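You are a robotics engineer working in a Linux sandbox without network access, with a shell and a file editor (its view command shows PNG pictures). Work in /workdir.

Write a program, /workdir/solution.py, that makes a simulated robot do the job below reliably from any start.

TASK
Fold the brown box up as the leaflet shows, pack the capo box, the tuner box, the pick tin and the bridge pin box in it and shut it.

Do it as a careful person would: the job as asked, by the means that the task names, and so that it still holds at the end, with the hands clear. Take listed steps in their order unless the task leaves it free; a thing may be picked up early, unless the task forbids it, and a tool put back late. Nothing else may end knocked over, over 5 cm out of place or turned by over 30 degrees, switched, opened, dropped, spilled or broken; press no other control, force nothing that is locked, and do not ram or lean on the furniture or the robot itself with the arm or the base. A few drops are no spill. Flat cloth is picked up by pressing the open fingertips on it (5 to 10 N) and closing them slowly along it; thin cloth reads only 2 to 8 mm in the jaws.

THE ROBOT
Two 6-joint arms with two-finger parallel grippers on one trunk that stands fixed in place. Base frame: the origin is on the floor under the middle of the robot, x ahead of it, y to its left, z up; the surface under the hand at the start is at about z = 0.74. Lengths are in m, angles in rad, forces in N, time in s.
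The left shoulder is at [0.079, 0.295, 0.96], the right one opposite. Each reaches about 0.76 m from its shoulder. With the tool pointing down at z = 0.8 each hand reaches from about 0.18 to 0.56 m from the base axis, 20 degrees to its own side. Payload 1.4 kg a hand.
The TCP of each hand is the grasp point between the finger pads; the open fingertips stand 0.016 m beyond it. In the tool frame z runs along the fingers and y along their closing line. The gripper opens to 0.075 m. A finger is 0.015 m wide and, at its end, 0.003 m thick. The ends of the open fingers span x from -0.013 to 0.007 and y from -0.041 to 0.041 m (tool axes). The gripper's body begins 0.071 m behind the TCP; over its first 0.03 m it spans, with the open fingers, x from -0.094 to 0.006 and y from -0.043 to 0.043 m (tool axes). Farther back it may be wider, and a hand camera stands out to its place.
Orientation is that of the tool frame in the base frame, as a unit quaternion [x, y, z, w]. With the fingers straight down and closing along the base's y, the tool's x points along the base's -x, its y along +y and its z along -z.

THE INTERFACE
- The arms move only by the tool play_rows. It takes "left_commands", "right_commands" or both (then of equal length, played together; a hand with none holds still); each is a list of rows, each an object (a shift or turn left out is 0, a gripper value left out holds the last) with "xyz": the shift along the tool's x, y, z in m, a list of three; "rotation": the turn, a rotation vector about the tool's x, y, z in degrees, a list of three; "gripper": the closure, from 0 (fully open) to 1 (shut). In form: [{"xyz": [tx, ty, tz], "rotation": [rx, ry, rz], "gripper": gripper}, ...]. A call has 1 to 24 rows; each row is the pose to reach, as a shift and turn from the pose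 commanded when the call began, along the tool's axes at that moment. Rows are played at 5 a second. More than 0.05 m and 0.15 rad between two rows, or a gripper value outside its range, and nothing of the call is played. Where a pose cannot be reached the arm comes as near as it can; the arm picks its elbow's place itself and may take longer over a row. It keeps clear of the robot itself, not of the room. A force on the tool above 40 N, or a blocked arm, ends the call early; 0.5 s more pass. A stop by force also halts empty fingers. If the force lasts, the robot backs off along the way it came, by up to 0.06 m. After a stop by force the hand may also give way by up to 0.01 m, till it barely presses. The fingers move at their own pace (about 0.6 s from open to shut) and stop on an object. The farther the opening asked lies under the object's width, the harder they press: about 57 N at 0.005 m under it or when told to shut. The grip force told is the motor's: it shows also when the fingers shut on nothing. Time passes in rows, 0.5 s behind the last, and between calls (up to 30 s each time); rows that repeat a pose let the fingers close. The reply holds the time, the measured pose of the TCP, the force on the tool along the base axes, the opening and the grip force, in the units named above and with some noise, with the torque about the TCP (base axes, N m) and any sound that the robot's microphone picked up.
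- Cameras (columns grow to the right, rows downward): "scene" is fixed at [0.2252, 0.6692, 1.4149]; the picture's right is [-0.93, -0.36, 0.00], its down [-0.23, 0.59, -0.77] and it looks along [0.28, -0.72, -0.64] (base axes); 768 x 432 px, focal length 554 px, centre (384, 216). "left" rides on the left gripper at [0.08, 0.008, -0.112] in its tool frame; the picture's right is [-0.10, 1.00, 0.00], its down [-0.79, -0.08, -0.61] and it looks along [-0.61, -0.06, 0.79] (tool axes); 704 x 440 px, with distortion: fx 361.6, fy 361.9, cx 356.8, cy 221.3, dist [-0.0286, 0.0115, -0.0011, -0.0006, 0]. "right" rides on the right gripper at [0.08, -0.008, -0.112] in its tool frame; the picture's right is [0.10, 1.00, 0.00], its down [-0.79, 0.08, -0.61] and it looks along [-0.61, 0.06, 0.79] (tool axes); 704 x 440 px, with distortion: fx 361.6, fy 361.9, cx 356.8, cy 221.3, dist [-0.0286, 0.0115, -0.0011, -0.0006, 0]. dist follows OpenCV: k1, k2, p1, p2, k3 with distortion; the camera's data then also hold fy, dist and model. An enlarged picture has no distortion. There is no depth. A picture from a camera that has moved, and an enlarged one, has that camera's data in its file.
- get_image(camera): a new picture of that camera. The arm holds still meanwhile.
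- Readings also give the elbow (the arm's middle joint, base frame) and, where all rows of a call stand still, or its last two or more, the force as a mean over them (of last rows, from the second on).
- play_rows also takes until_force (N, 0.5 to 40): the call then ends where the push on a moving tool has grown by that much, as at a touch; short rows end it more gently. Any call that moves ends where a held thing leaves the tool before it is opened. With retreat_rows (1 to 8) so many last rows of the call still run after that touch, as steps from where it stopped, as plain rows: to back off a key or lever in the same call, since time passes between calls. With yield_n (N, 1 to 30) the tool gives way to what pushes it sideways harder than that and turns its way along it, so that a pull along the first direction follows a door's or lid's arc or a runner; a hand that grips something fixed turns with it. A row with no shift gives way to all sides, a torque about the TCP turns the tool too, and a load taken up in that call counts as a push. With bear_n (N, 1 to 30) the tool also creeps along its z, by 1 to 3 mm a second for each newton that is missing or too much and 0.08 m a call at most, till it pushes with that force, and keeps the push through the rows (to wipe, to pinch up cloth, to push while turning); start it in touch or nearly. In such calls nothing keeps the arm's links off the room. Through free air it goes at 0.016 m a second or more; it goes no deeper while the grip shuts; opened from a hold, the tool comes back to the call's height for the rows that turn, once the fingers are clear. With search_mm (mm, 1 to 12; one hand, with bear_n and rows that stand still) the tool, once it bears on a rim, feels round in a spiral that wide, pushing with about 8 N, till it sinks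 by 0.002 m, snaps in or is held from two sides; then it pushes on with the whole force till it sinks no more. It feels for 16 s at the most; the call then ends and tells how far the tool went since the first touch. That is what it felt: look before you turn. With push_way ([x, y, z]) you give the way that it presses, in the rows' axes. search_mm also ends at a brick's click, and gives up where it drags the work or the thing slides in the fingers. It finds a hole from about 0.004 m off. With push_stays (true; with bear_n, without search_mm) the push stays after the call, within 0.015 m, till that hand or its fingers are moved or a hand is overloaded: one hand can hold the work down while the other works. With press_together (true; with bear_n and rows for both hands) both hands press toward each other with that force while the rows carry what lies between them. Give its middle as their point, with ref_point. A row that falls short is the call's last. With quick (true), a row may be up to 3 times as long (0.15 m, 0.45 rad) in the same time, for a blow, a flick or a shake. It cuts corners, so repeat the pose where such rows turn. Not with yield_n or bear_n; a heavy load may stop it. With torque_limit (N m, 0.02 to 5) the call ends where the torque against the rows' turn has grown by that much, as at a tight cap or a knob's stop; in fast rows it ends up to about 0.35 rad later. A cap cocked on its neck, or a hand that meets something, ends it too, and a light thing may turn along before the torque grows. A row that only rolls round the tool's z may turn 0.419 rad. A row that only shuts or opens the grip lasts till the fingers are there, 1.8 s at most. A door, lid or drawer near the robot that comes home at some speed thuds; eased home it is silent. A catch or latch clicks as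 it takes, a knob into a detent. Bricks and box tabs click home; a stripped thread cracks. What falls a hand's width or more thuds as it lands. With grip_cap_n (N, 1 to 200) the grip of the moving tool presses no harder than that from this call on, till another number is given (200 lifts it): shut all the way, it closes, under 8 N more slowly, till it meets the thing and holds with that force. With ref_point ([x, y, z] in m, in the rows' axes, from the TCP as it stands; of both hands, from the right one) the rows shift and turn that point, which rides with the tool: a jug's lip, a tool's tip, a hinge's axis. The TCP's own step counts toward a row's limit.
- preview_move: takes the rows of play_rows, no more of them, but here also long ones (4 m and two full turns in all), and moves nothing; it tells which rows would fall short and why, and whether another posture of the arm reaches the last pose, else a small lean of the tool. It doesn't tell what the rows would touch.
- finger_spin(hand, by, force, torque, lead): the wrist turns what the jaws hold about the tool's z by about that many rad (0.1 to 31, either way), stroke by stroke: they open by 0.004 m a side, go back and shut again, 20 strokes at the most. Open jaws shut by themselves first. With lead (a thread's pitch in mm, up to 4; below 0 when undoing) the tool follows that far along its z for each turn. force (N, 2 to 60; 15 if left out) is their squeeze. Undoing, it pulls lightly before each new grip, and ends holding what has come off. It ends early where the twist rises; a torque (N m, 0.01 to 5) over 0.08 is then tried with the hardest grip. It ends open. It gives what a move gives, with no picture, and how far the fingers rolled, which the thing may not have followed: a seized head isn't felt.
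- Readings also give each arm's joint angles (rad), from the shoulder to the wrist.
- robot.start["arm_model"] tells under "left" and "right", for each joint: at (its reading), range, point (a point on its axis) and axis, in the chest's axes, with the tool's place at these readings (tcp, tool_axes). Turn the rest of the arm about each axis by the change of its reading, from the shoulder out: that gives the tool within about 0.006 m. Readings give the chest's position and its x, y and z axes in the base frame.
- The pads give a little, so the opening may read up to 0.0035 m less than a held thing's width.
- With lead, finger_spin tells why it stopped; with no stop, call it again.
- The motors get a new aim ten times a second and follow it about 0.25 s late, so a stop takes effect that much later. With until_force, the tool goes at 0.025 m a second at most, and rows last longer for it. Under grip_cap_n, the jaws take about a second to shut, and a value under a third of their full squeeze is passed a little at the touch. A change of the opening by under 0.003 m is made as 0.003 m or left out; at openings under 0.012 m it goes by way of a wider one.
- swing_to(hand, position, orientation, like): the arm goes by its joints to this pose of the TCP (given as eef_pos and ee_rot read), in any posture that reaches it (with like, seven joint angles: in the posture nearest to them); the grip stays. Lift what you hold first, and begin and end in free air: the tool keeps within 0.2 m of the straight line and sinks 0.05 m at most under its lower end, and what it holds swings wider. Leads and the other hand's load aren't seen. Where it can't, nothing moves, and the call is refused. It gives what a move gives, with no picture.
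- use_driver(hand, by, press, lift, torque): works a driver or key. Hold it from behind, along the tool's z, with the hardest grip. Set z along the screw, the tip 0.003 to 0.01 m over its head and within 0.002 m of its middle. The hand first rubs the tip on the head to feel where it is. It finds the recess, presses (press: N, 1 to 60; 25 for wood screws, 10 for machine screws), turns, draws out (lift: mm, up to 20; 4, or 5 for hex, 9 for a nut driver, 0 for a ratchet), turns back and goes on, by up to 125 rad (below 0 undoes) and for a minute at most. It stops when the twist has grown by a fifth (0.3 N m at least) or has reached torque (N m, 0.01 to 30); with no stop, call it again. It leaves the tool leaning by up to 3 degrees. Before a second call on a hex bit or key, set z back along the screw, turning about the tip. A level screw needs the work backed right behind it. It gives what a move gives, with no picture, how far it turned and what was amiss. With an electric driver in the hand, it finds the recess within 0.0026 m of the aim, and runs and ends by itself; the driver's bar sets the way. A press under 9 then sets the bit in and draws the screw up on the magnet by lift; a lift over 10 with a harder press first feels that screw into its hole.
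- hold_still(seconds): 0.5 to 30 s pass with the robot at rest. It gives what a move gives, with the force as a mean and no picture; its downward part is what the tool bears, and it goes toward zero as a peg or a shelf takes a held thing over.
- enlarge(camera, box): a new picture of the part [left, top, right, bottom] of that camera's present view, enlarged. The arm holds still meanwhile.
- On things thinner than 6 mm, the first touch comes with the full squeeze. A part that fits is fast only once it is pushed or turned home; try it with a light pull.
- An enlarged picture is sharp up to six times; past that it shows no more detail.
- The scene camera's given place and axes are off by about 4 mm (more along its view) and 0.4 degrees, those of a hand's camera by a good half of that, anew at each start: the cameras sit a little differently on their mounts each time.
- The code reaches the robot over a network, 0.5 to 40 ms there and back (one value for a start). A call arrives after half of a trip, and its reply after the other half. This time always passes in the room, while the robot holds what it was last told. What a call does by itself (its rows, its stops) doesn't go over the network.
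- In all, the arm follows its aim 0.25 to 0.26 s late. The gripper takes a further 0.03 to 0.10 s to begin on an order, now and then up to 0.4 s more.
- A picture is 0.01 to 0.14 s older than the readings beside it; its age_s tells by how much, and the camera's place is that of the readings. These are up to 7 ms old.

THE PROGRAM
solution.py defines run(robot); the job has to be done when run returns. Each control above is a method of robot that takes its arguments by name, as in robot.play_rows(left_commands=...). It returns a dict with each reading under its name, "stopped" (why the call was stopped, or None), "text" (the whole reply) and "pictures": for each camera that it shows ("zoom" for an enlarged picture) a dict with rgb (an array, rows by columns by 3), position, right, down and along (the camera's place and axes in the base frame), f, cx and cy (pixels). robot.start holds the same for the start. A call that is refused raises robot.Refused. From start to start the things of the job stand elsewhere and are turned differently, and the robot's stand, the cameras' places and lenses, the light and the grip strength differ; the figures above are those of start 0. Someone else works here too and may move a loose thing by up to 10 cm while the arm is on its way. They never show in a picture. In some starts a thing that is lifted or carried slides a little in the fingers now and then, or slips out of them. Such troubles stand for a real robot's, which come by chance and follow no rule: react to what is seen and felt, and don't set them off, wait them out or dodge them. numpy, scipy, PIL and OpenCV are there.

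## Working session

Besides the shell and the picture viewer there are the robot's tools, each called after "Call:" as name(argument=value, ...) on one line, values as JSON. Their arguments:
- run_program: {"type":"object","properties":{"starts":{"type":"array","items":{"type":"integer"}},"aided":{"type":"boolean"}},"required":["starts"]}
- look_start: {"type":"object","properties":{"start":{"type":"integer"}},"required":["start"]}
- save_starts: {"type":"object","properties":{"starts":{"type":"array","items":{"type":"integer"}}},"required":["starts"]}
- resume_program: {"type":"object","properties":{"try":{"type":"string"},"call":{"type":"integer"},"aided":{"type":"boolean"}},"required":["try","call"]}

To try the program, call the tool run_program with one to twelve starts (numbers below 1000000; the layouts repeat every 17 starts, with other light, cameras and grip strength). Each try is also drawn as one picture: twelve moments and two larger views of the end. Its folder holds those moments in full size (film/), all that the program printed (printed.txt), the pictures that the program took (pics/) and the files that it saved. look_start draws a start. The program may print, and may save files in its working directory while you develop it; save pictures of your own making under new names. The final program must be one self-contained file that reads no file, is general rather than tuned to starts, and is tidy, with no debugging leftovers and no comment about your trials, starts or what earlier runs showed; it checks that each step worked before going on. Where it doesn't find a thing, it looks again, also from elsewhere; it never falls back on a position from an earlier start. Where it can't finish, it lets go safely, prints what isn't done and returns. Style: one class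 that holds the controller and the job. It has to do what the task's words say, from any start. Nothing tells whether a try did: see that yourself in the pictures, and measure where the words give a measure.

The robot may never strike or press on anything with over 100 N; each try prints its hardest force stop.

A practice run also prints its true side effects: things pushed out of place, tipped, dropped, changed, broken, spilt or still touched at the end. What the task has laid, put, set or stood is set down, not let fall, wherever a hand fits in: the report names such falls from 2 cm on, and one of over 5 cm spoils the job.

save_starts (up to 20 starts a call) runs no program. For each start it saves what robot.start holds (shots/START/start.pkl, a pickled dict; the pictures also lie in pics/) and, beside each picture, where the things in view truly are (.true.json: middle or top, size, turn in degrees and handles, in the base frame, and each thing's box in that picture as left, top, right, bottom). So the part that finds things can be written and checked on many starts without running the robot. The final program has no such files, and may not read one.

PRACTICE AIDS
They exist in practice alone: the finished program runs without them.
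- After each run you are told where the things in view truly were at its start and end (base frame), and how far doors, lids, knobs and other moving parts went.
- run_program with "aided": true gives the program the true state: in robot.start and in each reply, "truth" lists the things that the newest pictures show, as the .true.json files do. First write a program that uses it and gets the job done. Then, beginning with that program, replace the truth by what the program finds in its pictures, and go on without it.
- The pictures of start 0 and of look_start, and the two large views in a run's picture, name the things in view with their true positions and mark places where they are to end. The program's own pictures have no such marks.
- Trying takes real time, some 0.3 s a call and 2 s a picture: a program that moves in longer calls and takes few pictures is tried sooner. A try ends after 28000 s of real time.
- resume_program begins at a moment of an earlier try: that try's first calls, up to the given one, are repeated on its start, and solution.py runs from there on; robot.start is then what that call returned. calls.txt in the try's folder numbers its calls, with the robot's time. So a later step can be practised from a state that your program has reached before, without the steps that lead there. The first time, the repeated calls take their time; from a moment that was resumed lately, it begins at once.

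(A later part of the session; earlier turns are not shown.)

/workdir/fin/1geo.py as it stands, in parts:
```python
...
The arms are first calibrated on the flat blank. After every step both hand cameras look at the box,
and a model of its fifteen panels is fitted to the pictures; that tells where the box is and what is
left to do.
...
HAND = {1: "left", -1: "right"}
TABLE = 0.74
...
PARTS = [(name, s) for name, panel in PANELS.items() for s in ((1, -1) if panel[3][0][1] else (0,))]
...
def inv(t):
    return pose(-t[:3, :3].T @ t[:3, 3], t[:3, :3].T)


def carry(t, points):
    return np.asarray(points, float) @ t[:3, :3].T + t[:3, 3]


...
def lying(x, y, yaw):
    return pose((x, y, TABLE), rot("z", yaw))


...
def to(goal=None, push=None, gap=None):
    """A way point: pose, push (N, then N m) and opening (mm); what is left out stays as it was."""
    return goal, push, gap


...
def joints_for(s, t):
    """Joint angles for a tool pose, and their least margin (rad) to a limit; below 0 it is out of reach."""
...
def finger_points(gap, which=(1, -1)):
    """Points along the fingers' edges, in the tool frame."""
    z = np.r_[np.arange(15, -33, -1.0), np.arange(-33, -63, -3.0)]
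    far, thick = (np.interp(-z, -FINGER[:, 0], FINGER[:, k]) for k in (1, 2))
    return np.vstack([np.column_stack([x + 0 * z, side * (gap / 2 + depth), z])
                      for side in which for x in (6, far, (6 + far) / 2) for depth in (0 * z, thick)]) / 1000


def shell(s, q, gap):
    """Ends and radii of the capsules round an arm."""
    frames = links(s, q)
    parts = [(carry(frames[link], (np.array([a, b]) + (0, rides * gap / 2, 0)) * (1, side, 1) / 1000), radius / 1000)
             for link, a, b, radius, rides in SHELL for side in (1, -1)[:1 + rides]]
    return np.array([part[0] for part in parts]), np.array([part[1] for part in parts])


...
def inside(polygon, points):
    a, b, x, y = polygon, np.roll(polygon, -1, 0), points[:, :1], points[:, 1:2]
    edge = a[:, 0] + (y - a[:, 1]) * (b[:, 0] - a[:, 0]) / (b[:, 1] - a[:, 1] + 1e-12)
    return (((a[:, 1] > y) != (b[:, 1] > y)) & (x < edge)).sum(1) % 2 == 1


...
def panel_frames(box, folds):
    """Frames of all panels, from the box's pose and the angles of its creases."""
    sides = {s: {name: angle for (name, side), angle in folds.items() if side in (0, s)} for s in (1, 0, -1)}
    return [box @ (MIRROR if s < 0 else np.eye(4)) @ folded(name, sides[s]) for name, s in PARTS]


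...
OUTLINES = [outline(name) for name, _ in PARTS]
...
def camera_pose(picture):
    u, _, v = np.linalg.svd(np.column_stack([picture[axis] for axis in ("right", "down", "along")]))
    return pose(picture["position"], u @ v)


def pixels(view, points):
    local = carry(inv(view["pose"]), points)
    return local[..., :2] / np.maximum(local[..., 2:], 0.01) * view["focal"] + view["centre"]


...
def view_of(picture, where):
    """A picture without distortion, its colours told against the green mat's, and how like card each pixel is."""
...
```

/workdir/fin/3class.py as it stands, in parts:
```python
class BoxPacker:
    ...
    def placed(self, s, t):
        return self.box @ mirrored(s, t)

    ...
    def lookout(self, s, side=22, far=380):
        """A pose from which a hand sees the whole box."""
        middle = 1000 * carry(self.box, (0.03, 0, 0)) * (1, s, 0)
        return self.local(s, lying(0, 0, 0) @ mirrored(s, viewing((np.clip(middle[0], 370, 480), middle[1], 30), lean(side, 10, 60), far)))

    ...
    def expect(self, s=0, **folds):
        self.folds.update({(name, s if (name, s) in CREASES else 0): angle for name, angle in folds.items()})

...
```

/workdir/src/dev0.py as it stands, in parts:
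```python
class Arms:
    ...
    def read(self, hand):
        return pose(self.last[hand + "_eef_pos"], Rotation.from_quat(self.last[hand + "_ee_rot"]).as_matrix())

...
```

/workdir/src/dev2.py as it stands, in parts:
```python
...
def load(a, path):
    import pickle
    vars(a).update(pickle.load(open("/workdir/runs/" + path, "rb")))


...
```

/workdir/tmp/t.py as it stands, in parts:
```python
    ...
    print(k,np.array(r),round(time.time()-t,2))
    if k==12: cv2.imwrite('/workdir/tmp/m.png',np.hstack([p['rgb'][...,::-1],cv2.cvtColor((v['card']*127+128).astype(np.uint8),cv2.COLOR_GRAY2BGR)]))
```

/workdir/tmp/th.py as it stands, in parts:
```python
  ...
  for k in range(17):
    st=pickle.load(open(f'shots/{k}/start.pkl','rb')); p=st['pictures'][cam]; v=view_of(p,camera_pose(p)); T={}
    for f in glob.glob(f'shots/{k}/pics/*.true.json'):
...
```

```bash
        hold, start = [on_floor(4), to(push=(0, 0, -20))], max(34, self.fold("side", s))
        if self.fold("side", s) < 9:
            self.tip_blank(s)
            self.move(s, [to(under(150, 50), gap=24), under(140, 12), under(116, 10)], swing=0.14)
            self.move(-s, [to(push=SLACK), moved(self.here(-s), z=50), to(on_floor(56), gap=0), *hold])
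        else:
            self.travel(s, to(under(150, 80), gap=24), to(on_floor(80), gap=0))
            self.move(s, [under(138, 12)], [on_floor(13)], step=25)
            self.move(s, [under(135, 5), under(120, 5)], hold, step=6)
        angles = (*np.arange(start, 95, 8), 98, 109, 120, 131, 142, 150, 157)
        self.move(s, [on_side(angle, np.interp(angle, (90, 130, 142, 157), (5, 7, 11, 23))) for angle in angles], rest=2)
        self.move(s, [on_side(angle, max(0, angle - 90) / 10) for angle in (130, 115, 100, 88)] + [moved(on_side(85, 0)[0], v=15, z=30)])
        self.move(s, [moved(self.here(s), z=30)], [to(push=SLACK), on_floor(75, 40)], step=25)
        self.expect(s, side=86, fear=-22, bear=-22)

    def fold_ears(self, s):
        """Turns both ears of a side wall in, well past square, and stands the wall up again."""
        ears = [name for name in ("fear", "bear") if self.fold(name, s) < 68]
        starts = {name: min(self.fold(name, s), 40) - 18 for name in ears}
        self.travel(s, on_ear(ears[0], starts[ears[0]], 0, 10, 55) if ears else beside_wall(70, 0, 10, 55), to(on_floor(80), gap=0))
        self.move(-s, [on_floor(13), on_floor(4), to(push=(0, 0, -12))], step=25)
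        for name, start in starts.items():
            self.move(s, [on_ear(name, start, 0, 10, 45), on_ear(name, start, 0, 8)], step=30, swing=0.14)
            self.move(s, [on_ear(name, angle, np.interp(angle, (-30, 20, 60, 160), (0.5, 1.5, 1.2, 1.3)))
                          for angle in np.linspace(start + 20, 160, 10)], swing=0.14, rest=1)
            self.move(s, [on_ear(name, angle) for angle in (120, 95, 70)] + [on_ear(name, 65, up=45)], step=30, swing=0.14)
            self.expect(s, **{name: 85})
        self.move(s, [beside_wall(70, 0, 10, 40), beside_wall(70, 0, 8), beside_wall(92, 3)], step=25, swing=0.14, rest=1)
        self.move(s, [beside_wall(80, 0, 5), beside_wall(80, 0, 5, 55)], [to(), to(push=SLACK), on_floor(75, 40)], step=25)
        self.expect(s, side=87)

    def take_side(self, s, other):
        """Takes the box by a side wall, while the other hand goes to a way point."""
        self.travel(s, to(drawn_back(side_grip(), 65), gap=40), other)
        self.move(s, [side_grip()], step=25)
        self.grip(s, "side wall", 2.8)

    def crease_ends(self, s):
        """Lifts the box by a side wall, so that the other hand gets at the flat front end; creases back, inner and front wall."""
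        self.take_side(s, to(moved(drawn_back(inner_grip(pitch=32), 50), v=80), gap=60))
        self.move(s, [side_grip(pitch) for pitch in (10, 20, 32)], step=20, rest=1)
        self.holds(s, "side wall", 2.8)
        self.move(-s, [drawn_back(inner_grip(pitch=32), 45), inner_grip(pitch=32)], step=30, swing=0.14)
        self.grip(-s, "inner wall", 2.8)
        arch = ((34, 14), (41, 32), (48, 48))
        self.move(-s, [to(inner_grip(pitch=pitch, back=back), (1, 0, 1.5)) for pitch, back in arch],
                  [to(side_grip(pitch, back), (-1, 0, -4)) for pitch, back in arch], step=12, rest=1)
        lower = ((38, 11, 13), (25, 12, 35), (12, 13, 57), (0, 13, 72))
        self.move(-s, [to(inner_grip(0, top, inner, pitch, pitch), (0, 0, -2, 0, 0.3)) for pitch, top, inner in lower],
                  [to(side_grip(pitch, pitch), SLACK) for pitch, _, _ in lower], step=12)
        self.move(-s, [to(inner_grip(0, 12, inner), (0, 0, -8, 0, 0.2)) for inner in (80, 92, 108)], [to(push=(0, 0, -12))], rest=1)
        self.move(-s, [to(inner_grip(0, 6, 72), (0, 0, -2, 0, 0.05))]
                  + [to(inner_grip(front, 3, 60), 4 * inward("front", {"front": front})) for front in (5, 15, 30, 45, 60)], rest=1)
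        end = inner_grip(30, 2, 58)
        self.move(-s, [to(end, SLACK), to(gap=40), to(), drawn_back(end, 50)])
        self.move(s, [to(push=SLACK), to(gap=40), to(), drawn_back(side_grip(), 65)], [moved(self.here(-s), v=30, z=30)], step=20)
        self.expect(back=15, front=20, inner=59)

    def roll_front(self, s):
        """Raises the front wall and rolls the inner wall down over the ears."""
        start = max(27, self.fold("front") + 5)
        below = raising(start, 0, 8)[0]
        self.take_side(-s, to(moved(drawn_back(below, 35), z=55), gap=0))
        self.grip(s)
        self.move(s, [drawn_back(below, 30), below], step=25)
        steps = [(front, 1 + front / 17) for front in np.linspace(start + 2, 88, 5)]
        self.move(s, [raising(front, force) for front, force in steps], [to(push=(-force / 2, -1, -12)) for _, force in steps], rest=1)
        self.move(s, [raising(75, 1), raising(50), raising(40), rolling(45, 1, 57, 25, 12, clear=12)], [to(push=(0, -1, -12))], step=20)
        for step in ((52, 1, 60, 25, 12, (1, 0, 0)), (70, 2, 72, 25, 12, (2, 0, -1)), (86, 4, 88, 22, 6, (1.5, 0, -3)),
                     (89, 8, 108, 20, 1, (1, 0, -4)), (90, 12, 125, 18, 0, (2, 0, -4)), (90, 25, 135, 12, -1, (3, 0, -4, 0, 0.05)),
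                     (90, 60, 118, 4, -2, (3, 0, -3, 0, 0.08))):
            self.move(s, [rolling(*step)], rest=1)
        self.grip(s, "front wall", 10)
        self.move(-s, [to(push=SLACK), to(gap=40), to(), drawn_back(side_grip(), 65)], [to(push=(0, 0, -5))], step=20)
        self.press_tabs(s)

    def latch(self, s):
        """Takes the rolled front wall between the jaws again, to press its tabs home."""
        self.travel(s, jaws((-25, 80), 0, 65), to(at((-62, 50, 90), lean(22, 3)), gap=0))
        self.move(s, [jaws((-25, 18), 0, 65), jaws((-52, 16), -3, 24)], rest=1)
        self.press_tabs(s)

    def press_tabs(self, s):
        """The other hand presses on the wall's top, while this one brings the inner wall's foot over the slots."""
        def on_top(z, force=0):
            return to(at((-62, 50, z), lean(22, 3)), (0.1 * force, -0.15 * force, -force), 0)
        self.move(-s, [on_top(80), on_top(60)], [jaws((-59.5, 15), -3, 12.5)], step=25, swing=0.14)
        self.settle(-s)
        self.move(-s, [on_top(52, 4), on_top(49, 26)], rest=1)
        for _ in range(3):
            self.grip(s, force=10)
            self.move(-s, [to()], rest=2)
            if self.clicks:
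                break
            self.move(s, [to(gap=13)], rest=3)
        self.move(s, [jaws((-45, 18), 0, 30), jaws((-25, 22), 0, 60)], [on_top(49, 8)], rest=1)
        self.move(s, [jaws((-25, 80), 0, 60)], [on_top(50), on_top(90)], step=20)
        self.expect(front=89, top=82 if self.clicks else 60, inner=97)

    def take_front(self, s, other=None):
        """Holds the box down by its front wall, while the other hand goes to a way point."""
        self.travel(s, to(moved(front_grip(), z=60), gap=40), other)
        self.move(s, [front_grip()], step=20)
        self.grip(s, "front wall", 9.6, force=12)
        self.move(s, [to(push=(0, 0, -8))])

    def leave_front(self, s, others=()):
        self.move(s, [to(push=SLACK), to(gap=40), to(), to(), moved(front_grip(), z=60)], others, step=20)

    def station(self):
        """The nearest place for the box that suits the steps to come."""
        x, y, yaw = *self.box[:2, 3], np.degrees(rotvec(self.box[:3, :3])[2])
        return lying(*np.clip((x, y, yaw), *STATIONS[bool(self.clicks)]))

    def off_station(self):
        off = between(self.box, self.station())
        return np.linalg.norm(off[:2]) > 0.012 or abs(off[5]) > 0.06

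    def shift_tray(self, s):
        self.take_front(s)
        self.box = self.station()
        self.move(s, [to(push=(0, 0, -1)), front_grip()], rest=1)
        self.leave_front(s)

    def raise_lid(self, s):
        """Raises the back wall by the lid's wing, then creases the lid."""
        def clamp(back, lid, push, off=0):
            return to(lid_grip("lid", {"back": back, "lid": lid}, (188, 66), off=off), push)
        back, lid = self.fold("back"), max(0, self.fold("lid"))
        outside = moved(under_lid(back, lid)[0], v=40)
        self.take_front(-s, to(moved(outside, z=60), gap=32))
        self.move(s, [outside], step=25)
        self.move(s, [under_lid(back, lid)], step=12, rest=1)
        self.move(s, [under_lid(angle, lid, 1.5) for angle in np.linspace(back + 7, 88 - lid, 6)], swing=0.14, rest=1)
        self.move(s, [clamp(86 - lid, lid, None, 13), clamp(88 - lid, lid, (-1.5, 0, 0))])
        self.grip(s, "lid", 2.8)
        self.move(s, [clamp(89, 6, (-2.5, 0, 0))], rest=1)
        self.move(s, [clamp(*folds, (-1, 0, -1, 0, -0.1)) for folds in ((80, 25), (65, 50), (52, 72), (45, 88))], rest=1)
        self.move(s, [clamp(45, 45, SLACK), to(gap=40), to(), moved(clamp(45, 45, SLACK)[0], v=80)])
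        self.leave_front(-s)
        self.expect(back=45, lid=42)

    def fold_wing(self, s):
        """The other hand clamps the lid; this one turns the wing in by its faces, then sweeps and pinches it flat."""
        def wing(angle, v=104, off=0):
            return lid_grip("wing", self.lid_folds(wing=angle), (188, v), off=off)

        def fork(v, depth, gap, force=0):
            return to(wing(0, v, depth - gap / 2), (0, -force, 0), gap)
        spots, side = (((188, 140), (188, 66)), 42) if self.fold("wing", -s) < 30 else (((252, 88), (221, 57)), 38)
        ready, clamp = (lid_grip("lid", self.lid_folds(), spot, side) for spot in spots)
        start = self.fold("wing", s)
        self.travel(s, to(wing(min(start, 50), 145), gap=40), to(ready, gap=30))
        self.move(-s, [clamp], step=20)
        self.settle(-s)
        self.grip(-s, "lid", 2.8)
        if start < 45:
            self.move(s, [wing(start)], step=25)
            self.grip(s, "wing", 2.8)
            self.move(s, [wing(angle) for angle in np.linspace(start, 118, 6)[1:]], swing=0.14, rest=1)
            self.move(s, [wing(95), wing(68), to(gap=24), wing(68, 138)], step=20, swing=0.14)
        self.move(s, [wing(35, 145), fork(128, 20, 32), to(), fork(108, 20, 32)], step=20, swing=0.14)
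        self.settle(s)
        for *where, force in ((87, 20, 32, 4), (74, 20, 29, 8), (60, 20, 23, 9), (52, 18, 20, 6), (52, 13.1, 14.5, 1)):
            self.move(s, [fork(*where, force)], [to(push=(0, -force, 0))], step=12, rest=1)
        self.move(s, [to(wing(0, 56, 21), SLACK, 60), to(), wing(0, 125, 21)], [to(push=SLACK)], rest=1)
        self.move(-s, [to(gap=30), to(), ready])
        self.expect(s, wing=92)

    def fold_tuck(self, s):
        """Turns the tuck in by its faces, with the lid leaned back and under a light pull."""
        def tuck(back, lid, angle):
            return lid_grip("tuck", {"back": back, "lid": lid, "tuck": angle}, (256, 48), 62)
        back, lid, start = self.fold("back"), self.fold("lid"), self.fold("tuck")
        self.take_front(-s, to(drawn_back(tuck(back, lid, start), 45), gap=40))
        self.move(s, [tuck(back, lid, start)], step=25)
        self.grip(s, "tuck", 2.8)
        steps = ((0, 0, 20, 0), (1, 10, 50, 1.5), (2, 18, 80, 2.5), (2, 24, 112, 3))
        self.move(s, [to(tuck(back - b, lid - l, angle), (0.3 * pull, 0, pull, 0, -0.2)) for b, l, angle, pull in steps if angle > start],
                  swing=0.14, rest=1)
        end = tuck(back, lid - 2, 60)
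        self.move(s, [to(tuck(back - 1, lid - 12, 85), (0, 0, 1.5)), to(end, SLACK), to(gap=24), drawn_back(end, 45)], step=20, swing=0.14)
        self.leave_front(-s, [moved(self.here(s), v=30)])
        self.expect(tuck=50)

    def shut(self, s):
        """This hand brings back wall and lid over; the other stops the box, guides the tuck in and presses the lid down."""
        def behind(back, lid, clear=0):
            return against("lid", {"back": back, "lid": lid}, (178, -12), lean(57, 0, 15), OPEN, -1, clear)
        stop, first = against("front", {"front": 90}, (-104, 0), lean(22, 35, 90)), behind(self.fold("back"), self.fold("lid"), 8)
        self.travel(s, to(moved(first, u=-5, v=140, z=10), gap=OPEN), to(moved(stop, u=-20, z=60), gap=0))
        self.move(s, [first], [moved(stop, u=-8), stop], step=20)
        self.settle(-s)
        self.move(s, [behind(48, 45), behind(55, 50), behind(63, 55)], rest=1)
        for back, lid, force in ((75, 48, 2), (90, 44, 5), (90, 62, 5)):
            self.move(s, [to(straddling(back, lid), (-force, 0, -1))], [to(push=(force, 0, 0))], rest=1)
        self.move(s, [to(push=(0, 0, -1))], [to(push=SLACK), moved(stop, u=-25, z=10), moved(on_tuck(62, 55, 10), u=-30, z=10), on_tuck(62, 55, 10)])
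        self.settle(-s)
        for lid, tuck, held in ((62, 70, 62), (62, 90, 62), (62, 102, 62), (71, 100, 68), (79, 96, 76)):
            push = 0.11 * (tuck - 55) * inward("tuck", {"back": 90, "lid": lid, "tuck": tuck})
            self.move(-s, [to(on_tuck(lid, tuck), push)], [to(straddling(90, held), (-push[0], 0, -1))], rest=1)
        self.move(-s, [to(push=SLACK), moved(self.here(-s), u=-20, z=40)], [to(push=(0, 0, -2))])
        self.move(-s, [on_lid(74, 8), to(on_lid(82), (0, 0, -3)), to(on_lid(89), (0, 0, -3))], [to(push=SLACK), moved(self.here(s), z=20)], rest=2)
        self.move(-s, [to(push=SLACK), on_lid(90, 50)], [moved(self.here(s), v=30, z=50)])
        self.expect(back=89, lid=91, tuck=88)

    # -------------------------------------------------------------------------------------- packing
    def spot(self, s, name, goal):
        """Looks for a thing from a pose; gives the picture and the misfit, pose and size of the best match."""
        self.travel(s, to(goal, gap=OPEN))
        view = self.view(s)
        return view, *find_thing(view, name)

    def over(self, s, x, y, far):
        """A pose from which a hand sees a spot of the table from its shoulder's side."""
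        bearing, reach = np.degrees(np.arctan2(s * y - 0.3, x - 0.06)), np.hypot(x - 0.06, s * y - 0.3)
        axes = rot("z", bearing) @ lean(0, np.interp(reach, (0.25, 0.4, 0.65), (-15, 0, 25)))
        return self.local(s, lying(0, 0, 0) @ mirrored(s, viewing((1000 * x, 1000 * s * y, 0), axes, far)))

    def find(self, name):
        """Searches the table for a thing; gives the hand on its side, the close picture, and the thing's pose and size."""
        guesses = [self.things[name][0][:2, 3]] if name in self.things else []
        sweep = [(s, x, s * y) for y, x in ((0.25, 0.42), (0.25, 0.58), (0.25, 0.25), (0.05, 0.3)) for s in HAND]
        for s, *spot in [(0, *guess) for guess in guesses] + [(0,)] + sweep:
            if not spot or s:
                misfit, place, _ = self.spot(s, name, self.over(s, *spot, 380))[1:] if s else find_thing(self.view(0), name)
                spot = place[:2, 3] if misfit < 7 else None
                if s:
                    self.travel(s, self.lookout(s))
            for _ in range(2 * (spot is not None)):
                s = 1 if carry(inv(self.box), (*spot, TABLE))[1] > 0 else -1
                view, misfit, place, size = self.spot(s, name, self.over(s, *spot, 290))
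                if misfit < 2:
                    self.things[name] = place, size
                    return s, view, place, size
                self.travel(s, self.lookout(s))
                if misfit > 12:
                    break
                spot = place[:2, 3]
        raise RuntimeError(f"the {name} is not to be found")

    def pack(self, name):
        pass

    def packed(self, name):
        return True

    # -------------------------------------------------------------------------------------- the job
    def steps(self):
        """The job's steps in their order: name, whether it is seen to be done, the way to do it, and with which hand."""
        fold, s = self.fold, 1 if self.box[1, 3] > 0 else -1
        flat = max(fold("side", 1), fold("side", -1)) < 9
        first = s if flat else max(HAND, key=lambda hand: fold("side", hand))
        rolled, shut = fold("front") > 75 and fold("top") + fold("inner") > 115, fold("back") > 80 and fold("back") + fold("lid") > 172
        yield "placing the blank", not (flat and self.off_station()), self.slide_blank, ()
        for hand in (first, -first):
            yield f"the {HAND[hand]} side", fold("side", hand) > 68, self.fold_side, (hand,)
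        for hand in (-first, first):
            yield f"the {HAND[hand]} ears", rolled or min(fold("fear", hand), fold("bear", hand), fold("side", hand) - 12) > 68, self.fold_ears, (hand,)
        yield "creasing the ends", rolled or (fold("inner") > 40 and fold("front") > 10), self.crease_ends, (s,)
        yield "the front wall", rolled, self.roll_front, (-s,)
        yield "the tabs", self.clicks > 0, self.latch, (-s,)
        yield "placing the tray", shut or not self.off_station(), self.shift_tray, (s,)
        yield "the lid", fold("back") > 30 and fold("lid") > 28, self.raise_lid, (-s,)
        for hand in HAND:
            yield f"the {HAND[hand]} wing", fold("wing", hand) > 84, self.fold_wing, (hand,)
        yield "the tuck", fold("tuck") > 38, self.fold_tuck, (1,)
        for name in THINGS:
            yield f"packing the {name}", self.packed(name), self.pack, (name,)
        yield "shutting the lid", shut, self.shut, (1,)

    def attempt(self, name, step, *arguments):
        """Runs a step; on trouble both hands let go."""
        try:
            step(*arguments)
            return True
        except RuntimeError as trouble:
            print(f"Trouble with {name}: {trouble}")
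            self.let_go()
            return False

    def work(self):
        tries = {}
        while True:
            self.look()
            todo = [(name, step, arguments) for name, done, step, arguments in self.steps() if not done]
            if not todo:
                return
            name, step, arguments = todo[0]
            tries[name] = tries.get(name, 0) + 1
            if tries[name] > 4:
                raise RuntimeError(f"{name} failed again and again")
            self.attempt(name, step, *arguments)

    def run(self):
        try:
            if not any(self.attempt("the calibration", self.calibrate) for _ in range(3)):
                raise RuntimeError("the arms could not be calibrated")
            self.work()
            print("The box is folded, packed and shut.")
        except RuntimeError as trouble:
            print(f"Gave up: {trouble}. Not done:", ", ".join(name for name, done, _, _ in self.steps() if not done))


def run(robot):
    BoxPacker(robot).run()
E
python3 - <<'E'
s=open('/workdir/fin/1geo.py').read()
s=s.replace("""
# ------------------------------------------------------------------------------------------ the box
""","""# Views for the calibration: the spot looked at (mm from the middle of the work place) and the hand's lean.
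CALIBRATION = ((0, 20, 8, 8, 20), (40, 0, 45, 12, 0), (0, 0, 25, 10, -45), (-40, 30, 5, 30, 0), (-20, 20, 15, 35, 85),
               (40, 20, 6, 12, 115), (0, 0, 32, -3, 85), (60, 30, 38, 20, 45))

# ------------------------------------------------------------------------------------------ the box
""")
s=s.replace("""CREASES = PARTS[1:]
""","""CREASES = PARTS[1:]
# Least and greatest x, y and yaw at which the arms can work on the flat blank, and on the tray's lid.
STATIONS = (((0.34, -0.15, -25), (0.47, 0.15, 25)), ((0.385, -0.02, -3), (0.4, 0.02, 3)))
""")
open('/workdir/fin/1geo.py','w').write(s)
E
cat > tools/build.sh <<'E'
#!/bin/sh
# build.sh [dev]: the final program, or with the development wrapper
cd /workdir; cat fin/1geo.py fin/2poses.py fin/3class.py > solution.py
for f in "$@"; do cat fin/$f.py >> solution.py; done
python3 -m py_compile solution.py
E
sh tools/build.sh; wc solution.py
```

```text
 1170  8363 64684 solution.py
```

```bash
cd /workdir; cat > tools/dry2.py <<'E'
# kinematic dry run of the steps; import and call trial()
import sys, pickle, numpy as np
G={}; exec(''.join(open('/workdir/fin/%s.py'%f).read() for f in ('1geo','2poses','3class')),G); globals().update(G)
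START=pickle.load(open('/workdir/shots/0/start.pkl','rb'))
LAY=[(.412,.05,6),(.463,.014,-9),(.346,.003,7),(.424,.08,10),(.331,.044,-7),(.425,.002,1),(.39,-.003,-8),(.432,.007,14),(.301,.048,-10),(.429,-.022,19),(.343,-.073,16),(.366,-.052,10),(.356,-.105,-14),(.42,-.018,-3),(.381,-.081,-5),(.355,-.131,13),(.365,-.007,-20)]
def apart(one, two):
    (a, ra), (b, rb) = one, two
    u, v, w = (a[:, 1] - a[:, 0])[:, None], (b[:, 1] - b[:, 0])[None], a[:, None, 0] - b[None, :, 0]
    uu, uv, vv, uw, vw = ((x * y).sum(-1) for x, y in ((u, u), (u, v), (v, v), (u, w), (v, w)))
    s = np.clip((uv * vw - vv * uw) / (uu * vv - uv * uv + 1e-14), 0, 1)
    t = np.clip((uv * s + vw) / vv, 0, 1)
    s = np.clip((uv * t - uw) / uu, 0, 1)
    return (np.linalg.norm(w + s[..., None] * u - t[..., None] * v, axis=-1) - ra[:, None] - rb).min()
BODY=np.array([(x, y, z) for x in (-0.094, 0.006) for y in (-0.043, 0.043) for z in (-0.071, -0.1)] + [(x, y, -0.12 + z) for x in (0.066, 0.11) for y in (-0.02, 0.02) for z in (-0.02, 0.02)])
class Fake:
    Refused=KeyError
    start=START
class Dry(BoxPacker):
    def __init__(s,box):
        super().__init__(Fake()); s.box=lying(*box); s.t=0; s.reset(); s.intravel=False; s.now={}
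        for h in HAND: s.goal[h]=s.placed(h,s.lookout(h)); s.now[h]=s.goal[h]; s.gap[h]=0
    def reset(s): s.w=dict(reach=(9,),j6=(9,),arms=(9,),plate=(9,),hit=(9,),low=(9,)); s.n=0
    def note(s,k,v,*info):
        if v<s.w[k][0]: s.w[k]=(v,s.line,*info)
    def joints(s,h): return joints_for(h,s.now[h])[0] if hasattr(s,'now') else super().joints(h)
    def aim(s,h,t,push,lead=0): return t
    def settle(s,*h): pass
    def holds(s,*a): pass
    def call(s,c,**k): s.t+=1.5
    def in_short_rows(s,r,g): return r,g
    def travel(s,*a):
        s.intravel=True; super().travel(*a); s.intravel=False
    def play(s,rows,gaps):
        f=sys._getframe()
        while f.f_code.co_name in('play','move','travel'): f=f.f_back
        s.line='%s:%d'%(f.f_code.co_name,f.f_lineno)
        n=len(next(iter(rows.values()))); s.t+=n/5+.5*np.ceil(n/24); fr=panel_frames(s.box,s.folds)
        for k in range(0,n):
            for h in rows: s.now[h]=rows[h][k]
            if k%2 and k<n-1: continue
            g={h:gaps[h][k] if h in gaps else s.gap[h] for h in HAND}; Q={h:joints_for(h,s.now[h]) for h in HAND}
            s.note('arms',apart(*[shell(h,Q[h][0],g[h]) for h in HAND]))
            for h in rows:
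                q,m=Q[h]; s.note('reach',m,h,q.round(2)); s.note('j6',2.059-abs(q[5]),h)
                p=carry(s.now[h],np.vstack([finger_points(g[h])[::3],BODY]))
                s.note('plate',np.maximum(p[:,0]-0.166,p[:,2]-0.875).min(),h)
                if s.intravel:
                    s.note('low',p[:,2].min()-TABLE,h)
                    for F,o,part in zip(fr,OUTLINES,PARTS):
                        l=carry(inv(F),p)*1000; i=inside(o,l)
                        if i.any(): s.note('hit',abs(l[i,2]-1.4).min()/1000,h,part)
    def look(s): s.travel(1,*(to(s.lookout(h),gap=0) for h in HAND))
def prepared(box,stage):
    d=Dry(box)
    for h in HAND:
        if stage>=1: d.expect(h,side=18)
        if stage>=2: d.expect(h,side=86,fear=-22,bear=-22)
        if stage>=3: d.expect(h,side=87,fear=85,bear=85)
        if stage>=4: d.expect(back=15,front=20,inner=59)
        if stage>=5: d.expect(front=89,top=82,inner=97); d.clicks=2
        if stage>=6: d.expect(back=45,lid=42)
        if stage>=8: d.expect(h,wing=92)
        if stage>=9: d.expect(tuck=50)
    return d
STAGE=dict(first=0,second=1,fold_ears=2,crease_ends=3,roll_front=4,latch=5,raise_lid=5,wing1=6,wing2=7,fold_tuck=8,shut=9)
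def trial(box,op,s):
    d=prepared(box,STAGE[op])
    if op=='wing2': d.expect(-s,wing=92)
    getattr(d,dict(first='fold_side',second='fold_side',wing1='fold_wing',wing2='fold_wing').get(op,op))(s); d.look()
    return d
def brief(d):
    w=d.w; return '%5.2f %4.2f %3.0f %4.0f'%(w['reach'][0],w['j6'][0],w['arms'][0]*1000,w['plate'][0]*1000)
if __name__=='__main__':
    np.set_printoptions(suppress=True)
    if sys.argv[1]=='one':
        box=[float(x) for x in sys.argv[2:5]]
        for op in sys.argv[5:] or STAGE:
            d=trial(box,op,1); print(op,'t=%.0f'%d.t,*['%s %.3f %s;'%(k,v[0],' '.join(map(str,v[1:]))) for k,v in d.w.items()])
    else:
        ops=sys.argv[1:]; print('reach j6 arms plate:',*ops)
        for k,b in enumerate(LAY): print('%2d %.3f %6.3f %3d'%(k,*b),*['| '+' / '.join(brief(trial(b,op,s)) for s in HAND) for op in ops])
E
time python3 tools/dry2.py one .39 0 0
```

```text
first t=44 reach 0.419 tip_blank:857 1 [0.78 0.5  1.48 0.96 1.89 0.76]; j6 0.986 tip_blank:849 -1; arms 0.053 tip_blank:857; plate 0.071 tip_blank:857 1; hit 0.069 tip_blank:849 -1 ('side', -1); low 0.070 tip_blank:849 -1;
second t=23 reach 0.609 look:52 1 [ 0.45  0.06  1.83  0.93  1.3  -0.58]; j6 1.477 look:52 1; arms 0.055 fold_side:875; plate 0.085 look:52 1; hit 0.078 fold_side:871 -1 ('floor', 0); low 0.079 fold_side:871 1;
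fold_ears t=28 reach 0.350 fold_ears:890 1 [ 0.55  0.76  1.38  0.64  1.62 -0.11]; j6 0.930 fold_ears:884 1; arms 0.006 fold_ears:888; plate 0.036 fold_ears:888 1; hit 0.078 fold_ears:884 -1 ('floor', 0); low 0.078 fold_ears:884 1;
crease_ends t=35 reach 0.096 crease_ends:905 1 [0.48 0.82 1.05 1.44 1.47 0.48]; j6 1.093 crease_ends:916 -1; arms 0.021 crease_ends:919; plate 0.011 crease_ends:916 -1; hit 0.081 take_side:898 1 ('floor', 0); low 0.082 take_side:898 1;
roll_front t=49 reach 0.441 roll_front:929 1 [ 1.21  0.3   2.61 -0.33  1.99 -0.58]; j6 1.240 press_tabs:960 1; arms 0.007 press_tabs:961; plate -0.015 roll_front:929 1; hit 0.081 take_side:898 -1 ('floor', 0); low 0.082 take_side:898 -1;
latch t=19 reach 0.609 look:52 1 [ 0.45  0.06  1.83  0.93  1.3  -0.58]; j6 1.240 press_tabs:960 1; arms 0.007 latch:943; plate 0.046 press_tabs:953 -1; hit 0.043 look:52 1 ('top', 0); low 0.078 latch:943 1;
raise_lid t=28 reach 0.209 raise_lid:998 1 [ 0.16  1.04  1.16  0.58  0.72 -0.25]; j6 0.691 raise_lid:1003 1; arms 0.046 raise_lid:1002; plate 0.115 take_front:966 -1; hit 0.050 look:52 -1 ('top', 0); low 0.068 take_front:966 1;
wing1 t=29 reach 0.285 fold_wing:1018 -1 [ 0.32  0.78  1.29  0.85  0.87 -1.15]; j6 0.689 fold_wing:1017 1; arms 0.034 fold_wing:1024; plate 0.100 fold_wing:1025 1; hit 0.038 look:52 1 ('wing', 1); low 0.102 fold_wing:1017 1;
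wing2 t=29 reach 0.144 fold_wing:1031 -1 [ 0.29  0.76  1.04  1.17  0.93 -1.2 ]; j6 0.689 fold_wing:1017 1; arms 0.003 fold_wing:1024; plate 0.100 fold_wing:1025 1; hit 0.038 look:52 1 ('wing', 1); low 0.102 fold_wing:1017 1;
fold_tuck t=20 reach 0.155 fold_tuck:1043 1 [ 0.31  0.81  2.22 -1.38  0.8  -1.52]; j6 0.540 fold_tuck:1043 1; arms 0.089 fold_tuck:1046; plate 0.115 look:52 -1; hit 0.044 look:52 -1 ('top', 0); low 0.079 take_front:966 -1;
shut t=27 reach 0.092 shut:1055 1 [ 0.01  1.16  0.93  1.04  0.58 -0.24]; j6 1.290 shut:1065 -1; arms 0.026 shut:1067; plate 0.009 shut:1061 -1; hit 0.023 shut:1055 1 ('wing', 1); low 0.042 shut:1055 1;
real	0m2.125s
user	0m2.150s
sys	0m0.072s
```

```bash
cd /workdir; wc -l fin/*.py; grep -c "^def " fin/1geo.py; python3 tools/dry2.py first second fold_ears; python3 tools/dry2.py crease_ends roll_front latch
```

```text
  453 fin/1geo.py
  106 fin/2poses.py
  611 fin/3class.py
 1170 total
47
reach j6 arms plate: first second fold_ears
 0 0.412  0.050   6 |  0.49 0.95  53   82 /  0.20 0.95  53   90 |  0.47 1.29  55   88 /  0.55 1.29  55   98 |  0.41 0.90   6   56 /  0.09 0.85   6   62
 1 0.463  0.014  -9 |  0.21 1.15  53  128 /  0.11 0.66  53  123 |  0.28 1.38  55  137 /  0.33 1.38  55  127 |  0.01 0.53   6  115 /  0.07 1.05   6  105
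 2 0.346  0.003   7 |  0.53 0.89  53   17 /  0.56 1.22  50   33 |  0.55 1.38  55   18 /  0.62 1.35  55   37 |  0.57 1.23   6   -5 /  0.47 0.85   6    0
 3 0.424  0.080  10 |  0.33 0.91  53   83 /  0.07 0.94  53  103 |  0.30 1.18  55   84 /  0.38 1.18  55  104 |  0.30 0.90   6   66 / -0.08 0.78   6   77
 4 0.331  0.044  -7 |  0.58 1.23  41   20 /  0.39 0.75  51    4 |  0.58 1.23  55   22 /  0.48 1.25  55    4 |  0.38 0.74   6  -14 /  0.50 1.23   6  -20
 5 0.425  0.002   1 |  0.31 0.92  53   98 /  0.31 0.96  53  100 |  0.58 1.43  55  114 /  0.58 1.43  55  117 |  0.22 0.88   6   70 /  0.19 0.84   6   71
 6 0.390 -0.003  -8 |  0.43 1.17  53   74 /  0.40 0.80  53   55 |  0.60 1.39  55   75 /  0.60 1.42  55   58 |  0.29 0.72   6   41 /  0.41 1.14   6   33
 7 0.432  0.007  14 |  0.26 0.63  53   77 /  0.26 1.25  48  105 |  0.37 1.36  55   77 /  0.30 1.33  55  105 |  0.29 1.19   6   74 /  0.06 0.51   6   90
 8 0.301  0.048 -10 |  0.56 1.11  35  -13 /  0.28 0.70  41  -36 |  0.57 1.11  55  -13 /  0.29 1.13  55  -35 |  0.29 0.73   6  -29 /  0.57 1.10   6  -34
 9 0.429 -0.022  19 |  0.15 0.44  47   54 /  0.15 1.18  38   92 |  0.36 1.20  55   54 /  0.14 1.18  55   95 |  0.26 1.18   6   62 /  0.08 0.31   6   94
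10 0.343 -0.073  16 |  0.20 0.42  31  -20 /  0.54 1.02  31   13 |  0.35 1.04  55  -17 /  0.50 1.02  55   18 |  0.42 1.00   6  -12 /  0.34 0.34   6    4
11 0.366 -0.052  10 |  0.26 0.61  48   25 /  0.57 1.21  40   48 |  0.56 1.24  55   27 /  0.57 1.21  55   49 |  0.37 1.21   6    8 /  0.46 0.54   6   19
12 0.356 -0.105 -14 |  0.18 0.99  53   29 /  0.47 0.98  53    1 |  0.47 1.12  55   34 /  0.46 1.12  55    2 |  0.07 0.87   6   14 /  0.33 1.08   6   -2
13 0.420 -0.018  -3 |  0.28 0.97  53   97 /  0.37 0.93  53   92 |  0.57 1.38  55  109 /  0.54 1.38  55  105 |  0.16 0.83   6   68 /  0.29 0.90   6   65
14 0.381 -0.081  -5 |  0.17 0.84  53   67 /  0.52 1.09  53   56 |  0.52 1.21  55   72 /  0.52 1.21  55   61 |  0.12 1.00   6   30 /  0.45 0.84   6   25
15 0.355 -0.131  13 | -0.04 0.26  27    4 /  0.43 1.01  30   30 |  0.45 1.03  55    5 /  0.34 1.01  55   35 |  0.16 0.99   6   -1 /  0.15 0.15   6   12
16 0.365 -0.007 -20 |  0.47 1.14  36   26 /  0.31 0.57  44  -14 |  0.45 1.14  55   35 /  0.32 1.16  55  -12 |  0.30 0.47   6   31 /  0.59 1.13   6    0
reach j6 arms plate: crease_ends roll_front latch
 0 0.412  0.050   6 |  0.14 1.04  25   34 / -0.28 1.07  25   21 |  0.38 1.22   7   -3 /  0.51 1.17   7   -3 |  0.55 1.22   7   77 /  0.51 1.17   7   55
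 1 0.463  0.014  -9 | -0.30 1.22  32   51 / -0.27 0.79  32   56 |  0.40 0.91   7   47 /  0.35 1.34   7   47 |  0.47 0.91   7  101 /  0.45 1.34   7  131
 2 0.346  0.003   7 |  0.18 1.02  13  -15 /  0.11 1.33  15  -25 |  0.55 1.47   7  -45 /  0.30 1.18   7  -40 |  0.62 1.47   7   18 /  0.62 1.18   7    7
 3 0.424  0.080  10 | -0.11 0.99  29   47 / -0.34 1.06  28   30 |  0.26 1.18   7    8 /  0.36 1.12   7   11 |  0.41 1.18   7   96 /  0.36 1.12   7   60
 4 0.331  0.044  -7 |  0.19 1.42  14  -37 / -0.32 0.93  10  -24 |  0.10 1.11   7  -54 /  0.58 1.42   7  -60 |  0.58 1.11   7    7 /  0.58 1.42   6    7
 5 0.425  0.002   1 | -0.13 1.03  26   36 / -0.27 1.06  26   36 |  0.50 1.20   7    9 /  0.48 1.16   7    9 |  0.58 1.20   7   81 /  0.58 1.16   7   78
 6 0.390 -0.003  -8 | -0.04 1.27  22   11 /  0.18 0.93  21   13 |  0.33 1.07   7  -15 /  0.58 1.40   7  -19 |  0.60 1.07   7   34 /  0.60 1.40   7   59
 7 0.432  0.007  14 | -0.05 0.75  28   52 / -0.30 1.34  28   33 |  0.40 1.39   7    6 /  0.36 0.89   7   22 |  0.50 1.39   7  112 /  0.53 0.89   7   62
 8 0.301  0.048 -10 |  0.00 1.28  11  -54 / -0.41 0.74   4  -41 |  0.04 0.99   6  -63 /  0.57 1.41   7  -75 |  0.57 0.99   6    7 /  0.57 1.41   4    7
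 9 0.429 -0.022  19 | -0.07 0.22  28   52 / -0.31 1.40  23   20 |  0.44 1.40   7   -9 /  0.25 0.72   7   24 |  0.50 1.40   5  119 /  0.56 0.72   7   53
10 0.343 -0.073  16 | -0.68 0.12  17  -15 /  0.07 1.32  19  -36 |  0.54 1.32   7  -54 / -0.11 0.80   7  -39 |  0.54 1.32   3   27 /  0.54 0.80   7    7
11 0.366 -0.052  10 | -0.48 0.80  18   -4 /  0.16 1.36  21  -15 |  0.57 1.36   7  -40 /  0.06 0.95   7  -33 |  0.57 1.36   5   38 /  0.57 0.95   7    7
12 0.356 -0.105 -14 | -0.28 0.96  19  -25 /  0.12 1.06  20  -11 |  0.47 1.12   7  -38 /  0.27 1.12   7  -46 |  0.47 1.12   7    7 /  0.47 1.12   7   36
13 0.420 -0.018  -3 | -0.27 1.07  26   33 /  0.02 1.02  26   36 |  0.50 1.16   7    4 /  0.46 1.21   7    4 |  0.57 1.16   7   69 /  0.57 1.21   7   80
14 0.381 -0.081  -5 | -0.28 1.00  21    6 /  0.19 1.17  23   10 |  0.51 1.21   7  -20 /  0.20 1.17   7  -25 |  0.51 1.21   7   29 /  0.52 1.17   7   45
15 0.355 -0.131  13 | -0.59 -0.05  20  -13 /  0.23 1.07  18  -25 |  0.39 1.07   7  -45 / -0.21 0.65   7  -38 |  0.39 1.07   3   33 /  0.45 0.65   7    7
16 0.365 -0.007 -20 | -0.10 1.30  21  -23 /  0.02 0.73  17    3 |  0.17 0.87   7  -26 /  0.60 1.46   7  -50 |  0.60 0.87   7    7 /  0.60 1.46   4   57
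```

```bash
cd /workdir; cat > tmp/top.py <<'E'
import sys; sys.path.insert(0,'tools')
from dry2 import *
tiles=[]
for k in [int(a) for a in sys.argv[1:]]:
    p=pickle.load(open(f'shots/{k}/start.pkl','rb'))['pictures']['scene']; v=view_of(p,camera_pose(p))
    x,y=np.meshgrid(np.arange(0.80,0.12,-0.002),np.arange(0.42,-0.42,-0.002),indexing='ij')
    s=pixels(v,np.dstack([x,y,np.full_like(x,TABLE)])).astype(np.float32)
    im=cv2.remap(p['rgb'][...,::-1].copy(),s[...,0],s[...,1],1)
    for X in (0.2,0.3,0.4,0.5,0.6,0.7): cv2.line(im,(0,int((0.8-X)/0.002)),(420,int((0.8-X)/0.002)),(255,0,255),1); cv2.putText(im,str(X),(0,int((0.8-X)/0.002)),0,.4,(0,0,255))
    cv2.putText(im,str(k),(200,14),0,.6,(0,0,255),2); tiles.append(im)
cv2.imwrite('tmp/m.png',np.vstack([np.hstack(tiles[i:i+3]) for i in range(0,len(tiles),3)]))
E
python3 tmp/top.py 2 4 8 10 11 12 14 15 16
```

```text
(no output)
```

View /workdir/tmp/m.png

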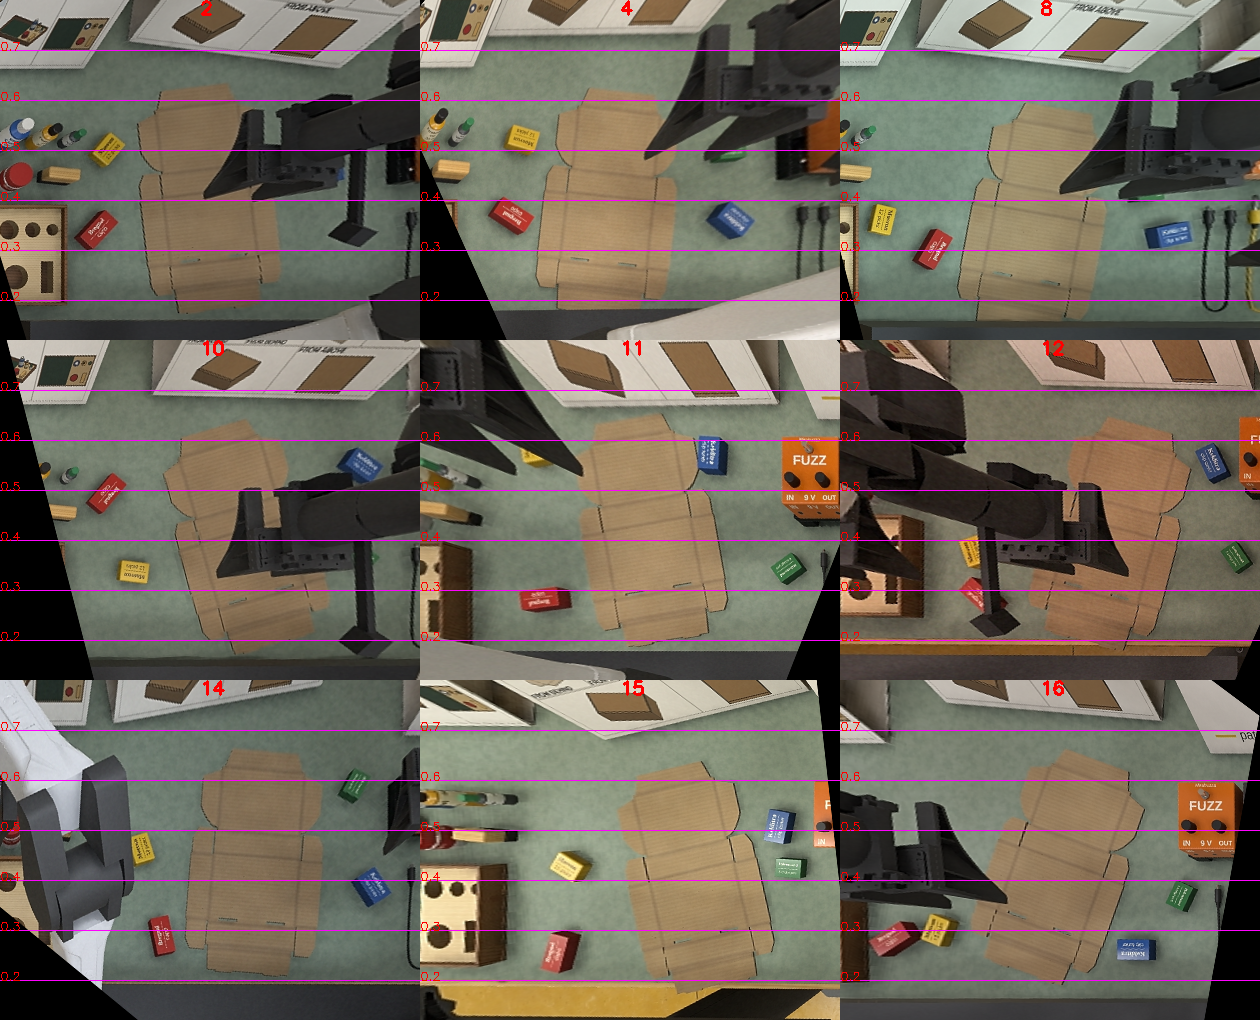

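```bash
cd /workdir; cat > tools/map.py <<'E'
import sys; sys.path.insert(0,'/workdir/tools')
from dry2 import *
from multiprocessing import Pool
xs=[float(x) for x in sys.argv[1].split(',')]; ys=(0,0.05,0.1); yaws=(-12,-5,0,5,12)
def one(a):
    w=trial(a[0],a[1],a[2]).w; m=[(w['reach'][0],'r'),(w['j6'][0]-0.12,'j'),(w['plate'][0]*10+0.03,'p'),(w['arms'][0]*20+0.1,'a')]
    v,c=min(m); return '%3.0f%s'%(max(v*100,-99),c)
for op in sys.argv[2:]:
    print(op,' (s=+1/s=-1) yaws',yaws)
    with Pool(2) as P: R=P.map(one,[((x,y,a),op,s) for x in xs for y in ys for a in yaws for s in HAND])
    R=iter(R)
    for x in xs:
        for y in ys: print(' %.3f %.2f '%(x,y),'  '.join(next(R)+'/'+next(R) for a in yaws))
E
python3 tools/map.py 0.37,0.395 raise_lid wing1 wing2 fold_tuck shut
```

```text
raise_lid  (s=+1/s=-1) yaws (-12, -5, 0, 5, 12)
 0.370 0.00   -0r/ 43r   18r/ 44r   31r/ 31r   44r/ 18r   43r/ -0r
 0.370 0.05   -3r/ 57r   16r/ 43r   30r/ 29r   38r/ 16r   32r/ -2r
 0.370 0.10   -6r/ 47j    9r/ 38r   22r/ 24r   33r/ 11r   26r/ -8r
 0.395 0.00  -12r/ 50r    5r/ 32r   18r/ 18r   32r/  5r   50r/-12r
 0.395 0.05  -14r/ 49r    3r/ 30r   17r/ 17r   30r/  3r   42r/-15r
 0.395 0.10  -19r/ 42r   -3r/ 26r   10r/ 12r   24r/ -1r   35r/-20r
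wing1  (s=+1/s=-1) yaws (-12, -5, 0, 5, 12)
 0.370 0.00   12r/ 12r   29r/ 28r   38r/ 38r   28r/ 29r   12r/ 12r
 0.370 0.05   13r/ 13r   28r/ 29r   32r/ 32r   22r/ 23r    8r/  9r
 0.370 0.10    7r/  9r   18j/ 11r   23r/ 13r   13r/ 13r   -1r/  0r
 0.395 0.00   -0r/  0r   17r/ 16r   26r/ 26r   16r/ 17r    0r/ -0r
 0.395 0.05    0r/  1r   16r/ 17r   20r/ 21r   10r/ 12r   -4r/ -3r
 0.395 0.10   -9r/ -7r   13r/  4r   12r/  6r    2r/  2r  -12r/-11r
wing2  (s=+1/s=-1) yaws (-12, -5, 0, 5, 12)
 0.370 0.00   12r/  1r   21a/ 10a   15a/ 15a   10a/ 21a    1r/ 12r
 0.370 0.05   13r/  5r   28r/  8a   18r/ 10a    8r/ 15a   -5r/  9r
 0.370 0.10    7r/  1r   18j/  9a   10r/  8a    0r/ 11a  -14r/  0r
 0.395 0.00   -0r/-14r   17r/  3r   12r/ 12r    3r/ 17r  -14r/ -0r
 0.395 0.05    0r/-22r   16r/  6r    7r/ 12a   -3r/ 12r  -16r/ -3r
 0.395 0.10   -9r/-21r    9r/  4r   -0r/  6r  -11r/  2r  -24r/-11r
fold_tuck  (s=+1/s=-1) yaws (-12, -5, 0, 5, 12)
 0.370 0.00    4r/ -5r   15r/  3r    9r/  9r    3r/ 15r   -5r/  4r
 0.370 0.05  -13r/  2r   14r/  9r    7r/ 14r    0r/ 20r   -9r/  4r
 0.370 0.10  -50j/ 10r  -17j/ 16r    4j/ 21r    1r/ 23r   -9r/  2r
 0.395 0.00  -20r/  3r   11r/ 11r   17r/ 17r   11r/ 11r    3r/-20r
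 0.395 0.05  -37r/  9r    7r/ 16r   15r/ 22r    9r/ 13r   -0r/ -6r
 0.395 0.10  -53r/ 17r  -17r/ 23r    7j/ 25r    9r/ 11r   -0r/ -6r
shut  (s=+1/s=-1) yaws (-12, -5, 0, 5, 12)
 0.370 0.00   -6r/ -0p    3r/  3p    6p/  6p    3p/  3r   -0p/ -6r
 0.370 0.05  -17r/ -0p   -2r/  3p    6p/  6p    3p/  4r   -0p/-12r
 0.370 0.10  -28r/ -0p  -21r/  3p    4r/  6p    3p/ -3r   -0p/-19r
 0.395 0.00  -19r/ 12p   -6r/ 14p    7r/  7r   14p/ -6r   12p/-19r
 0.395 0.05  -17r/ 12p   -7r/ 14p    0r/  4r   14p/ -8r   12p/-24r
 0.395 0.10  -27r/ 12p  -19r/  8r  -13r/ -3r    6r/-15r   12p/-31r
```

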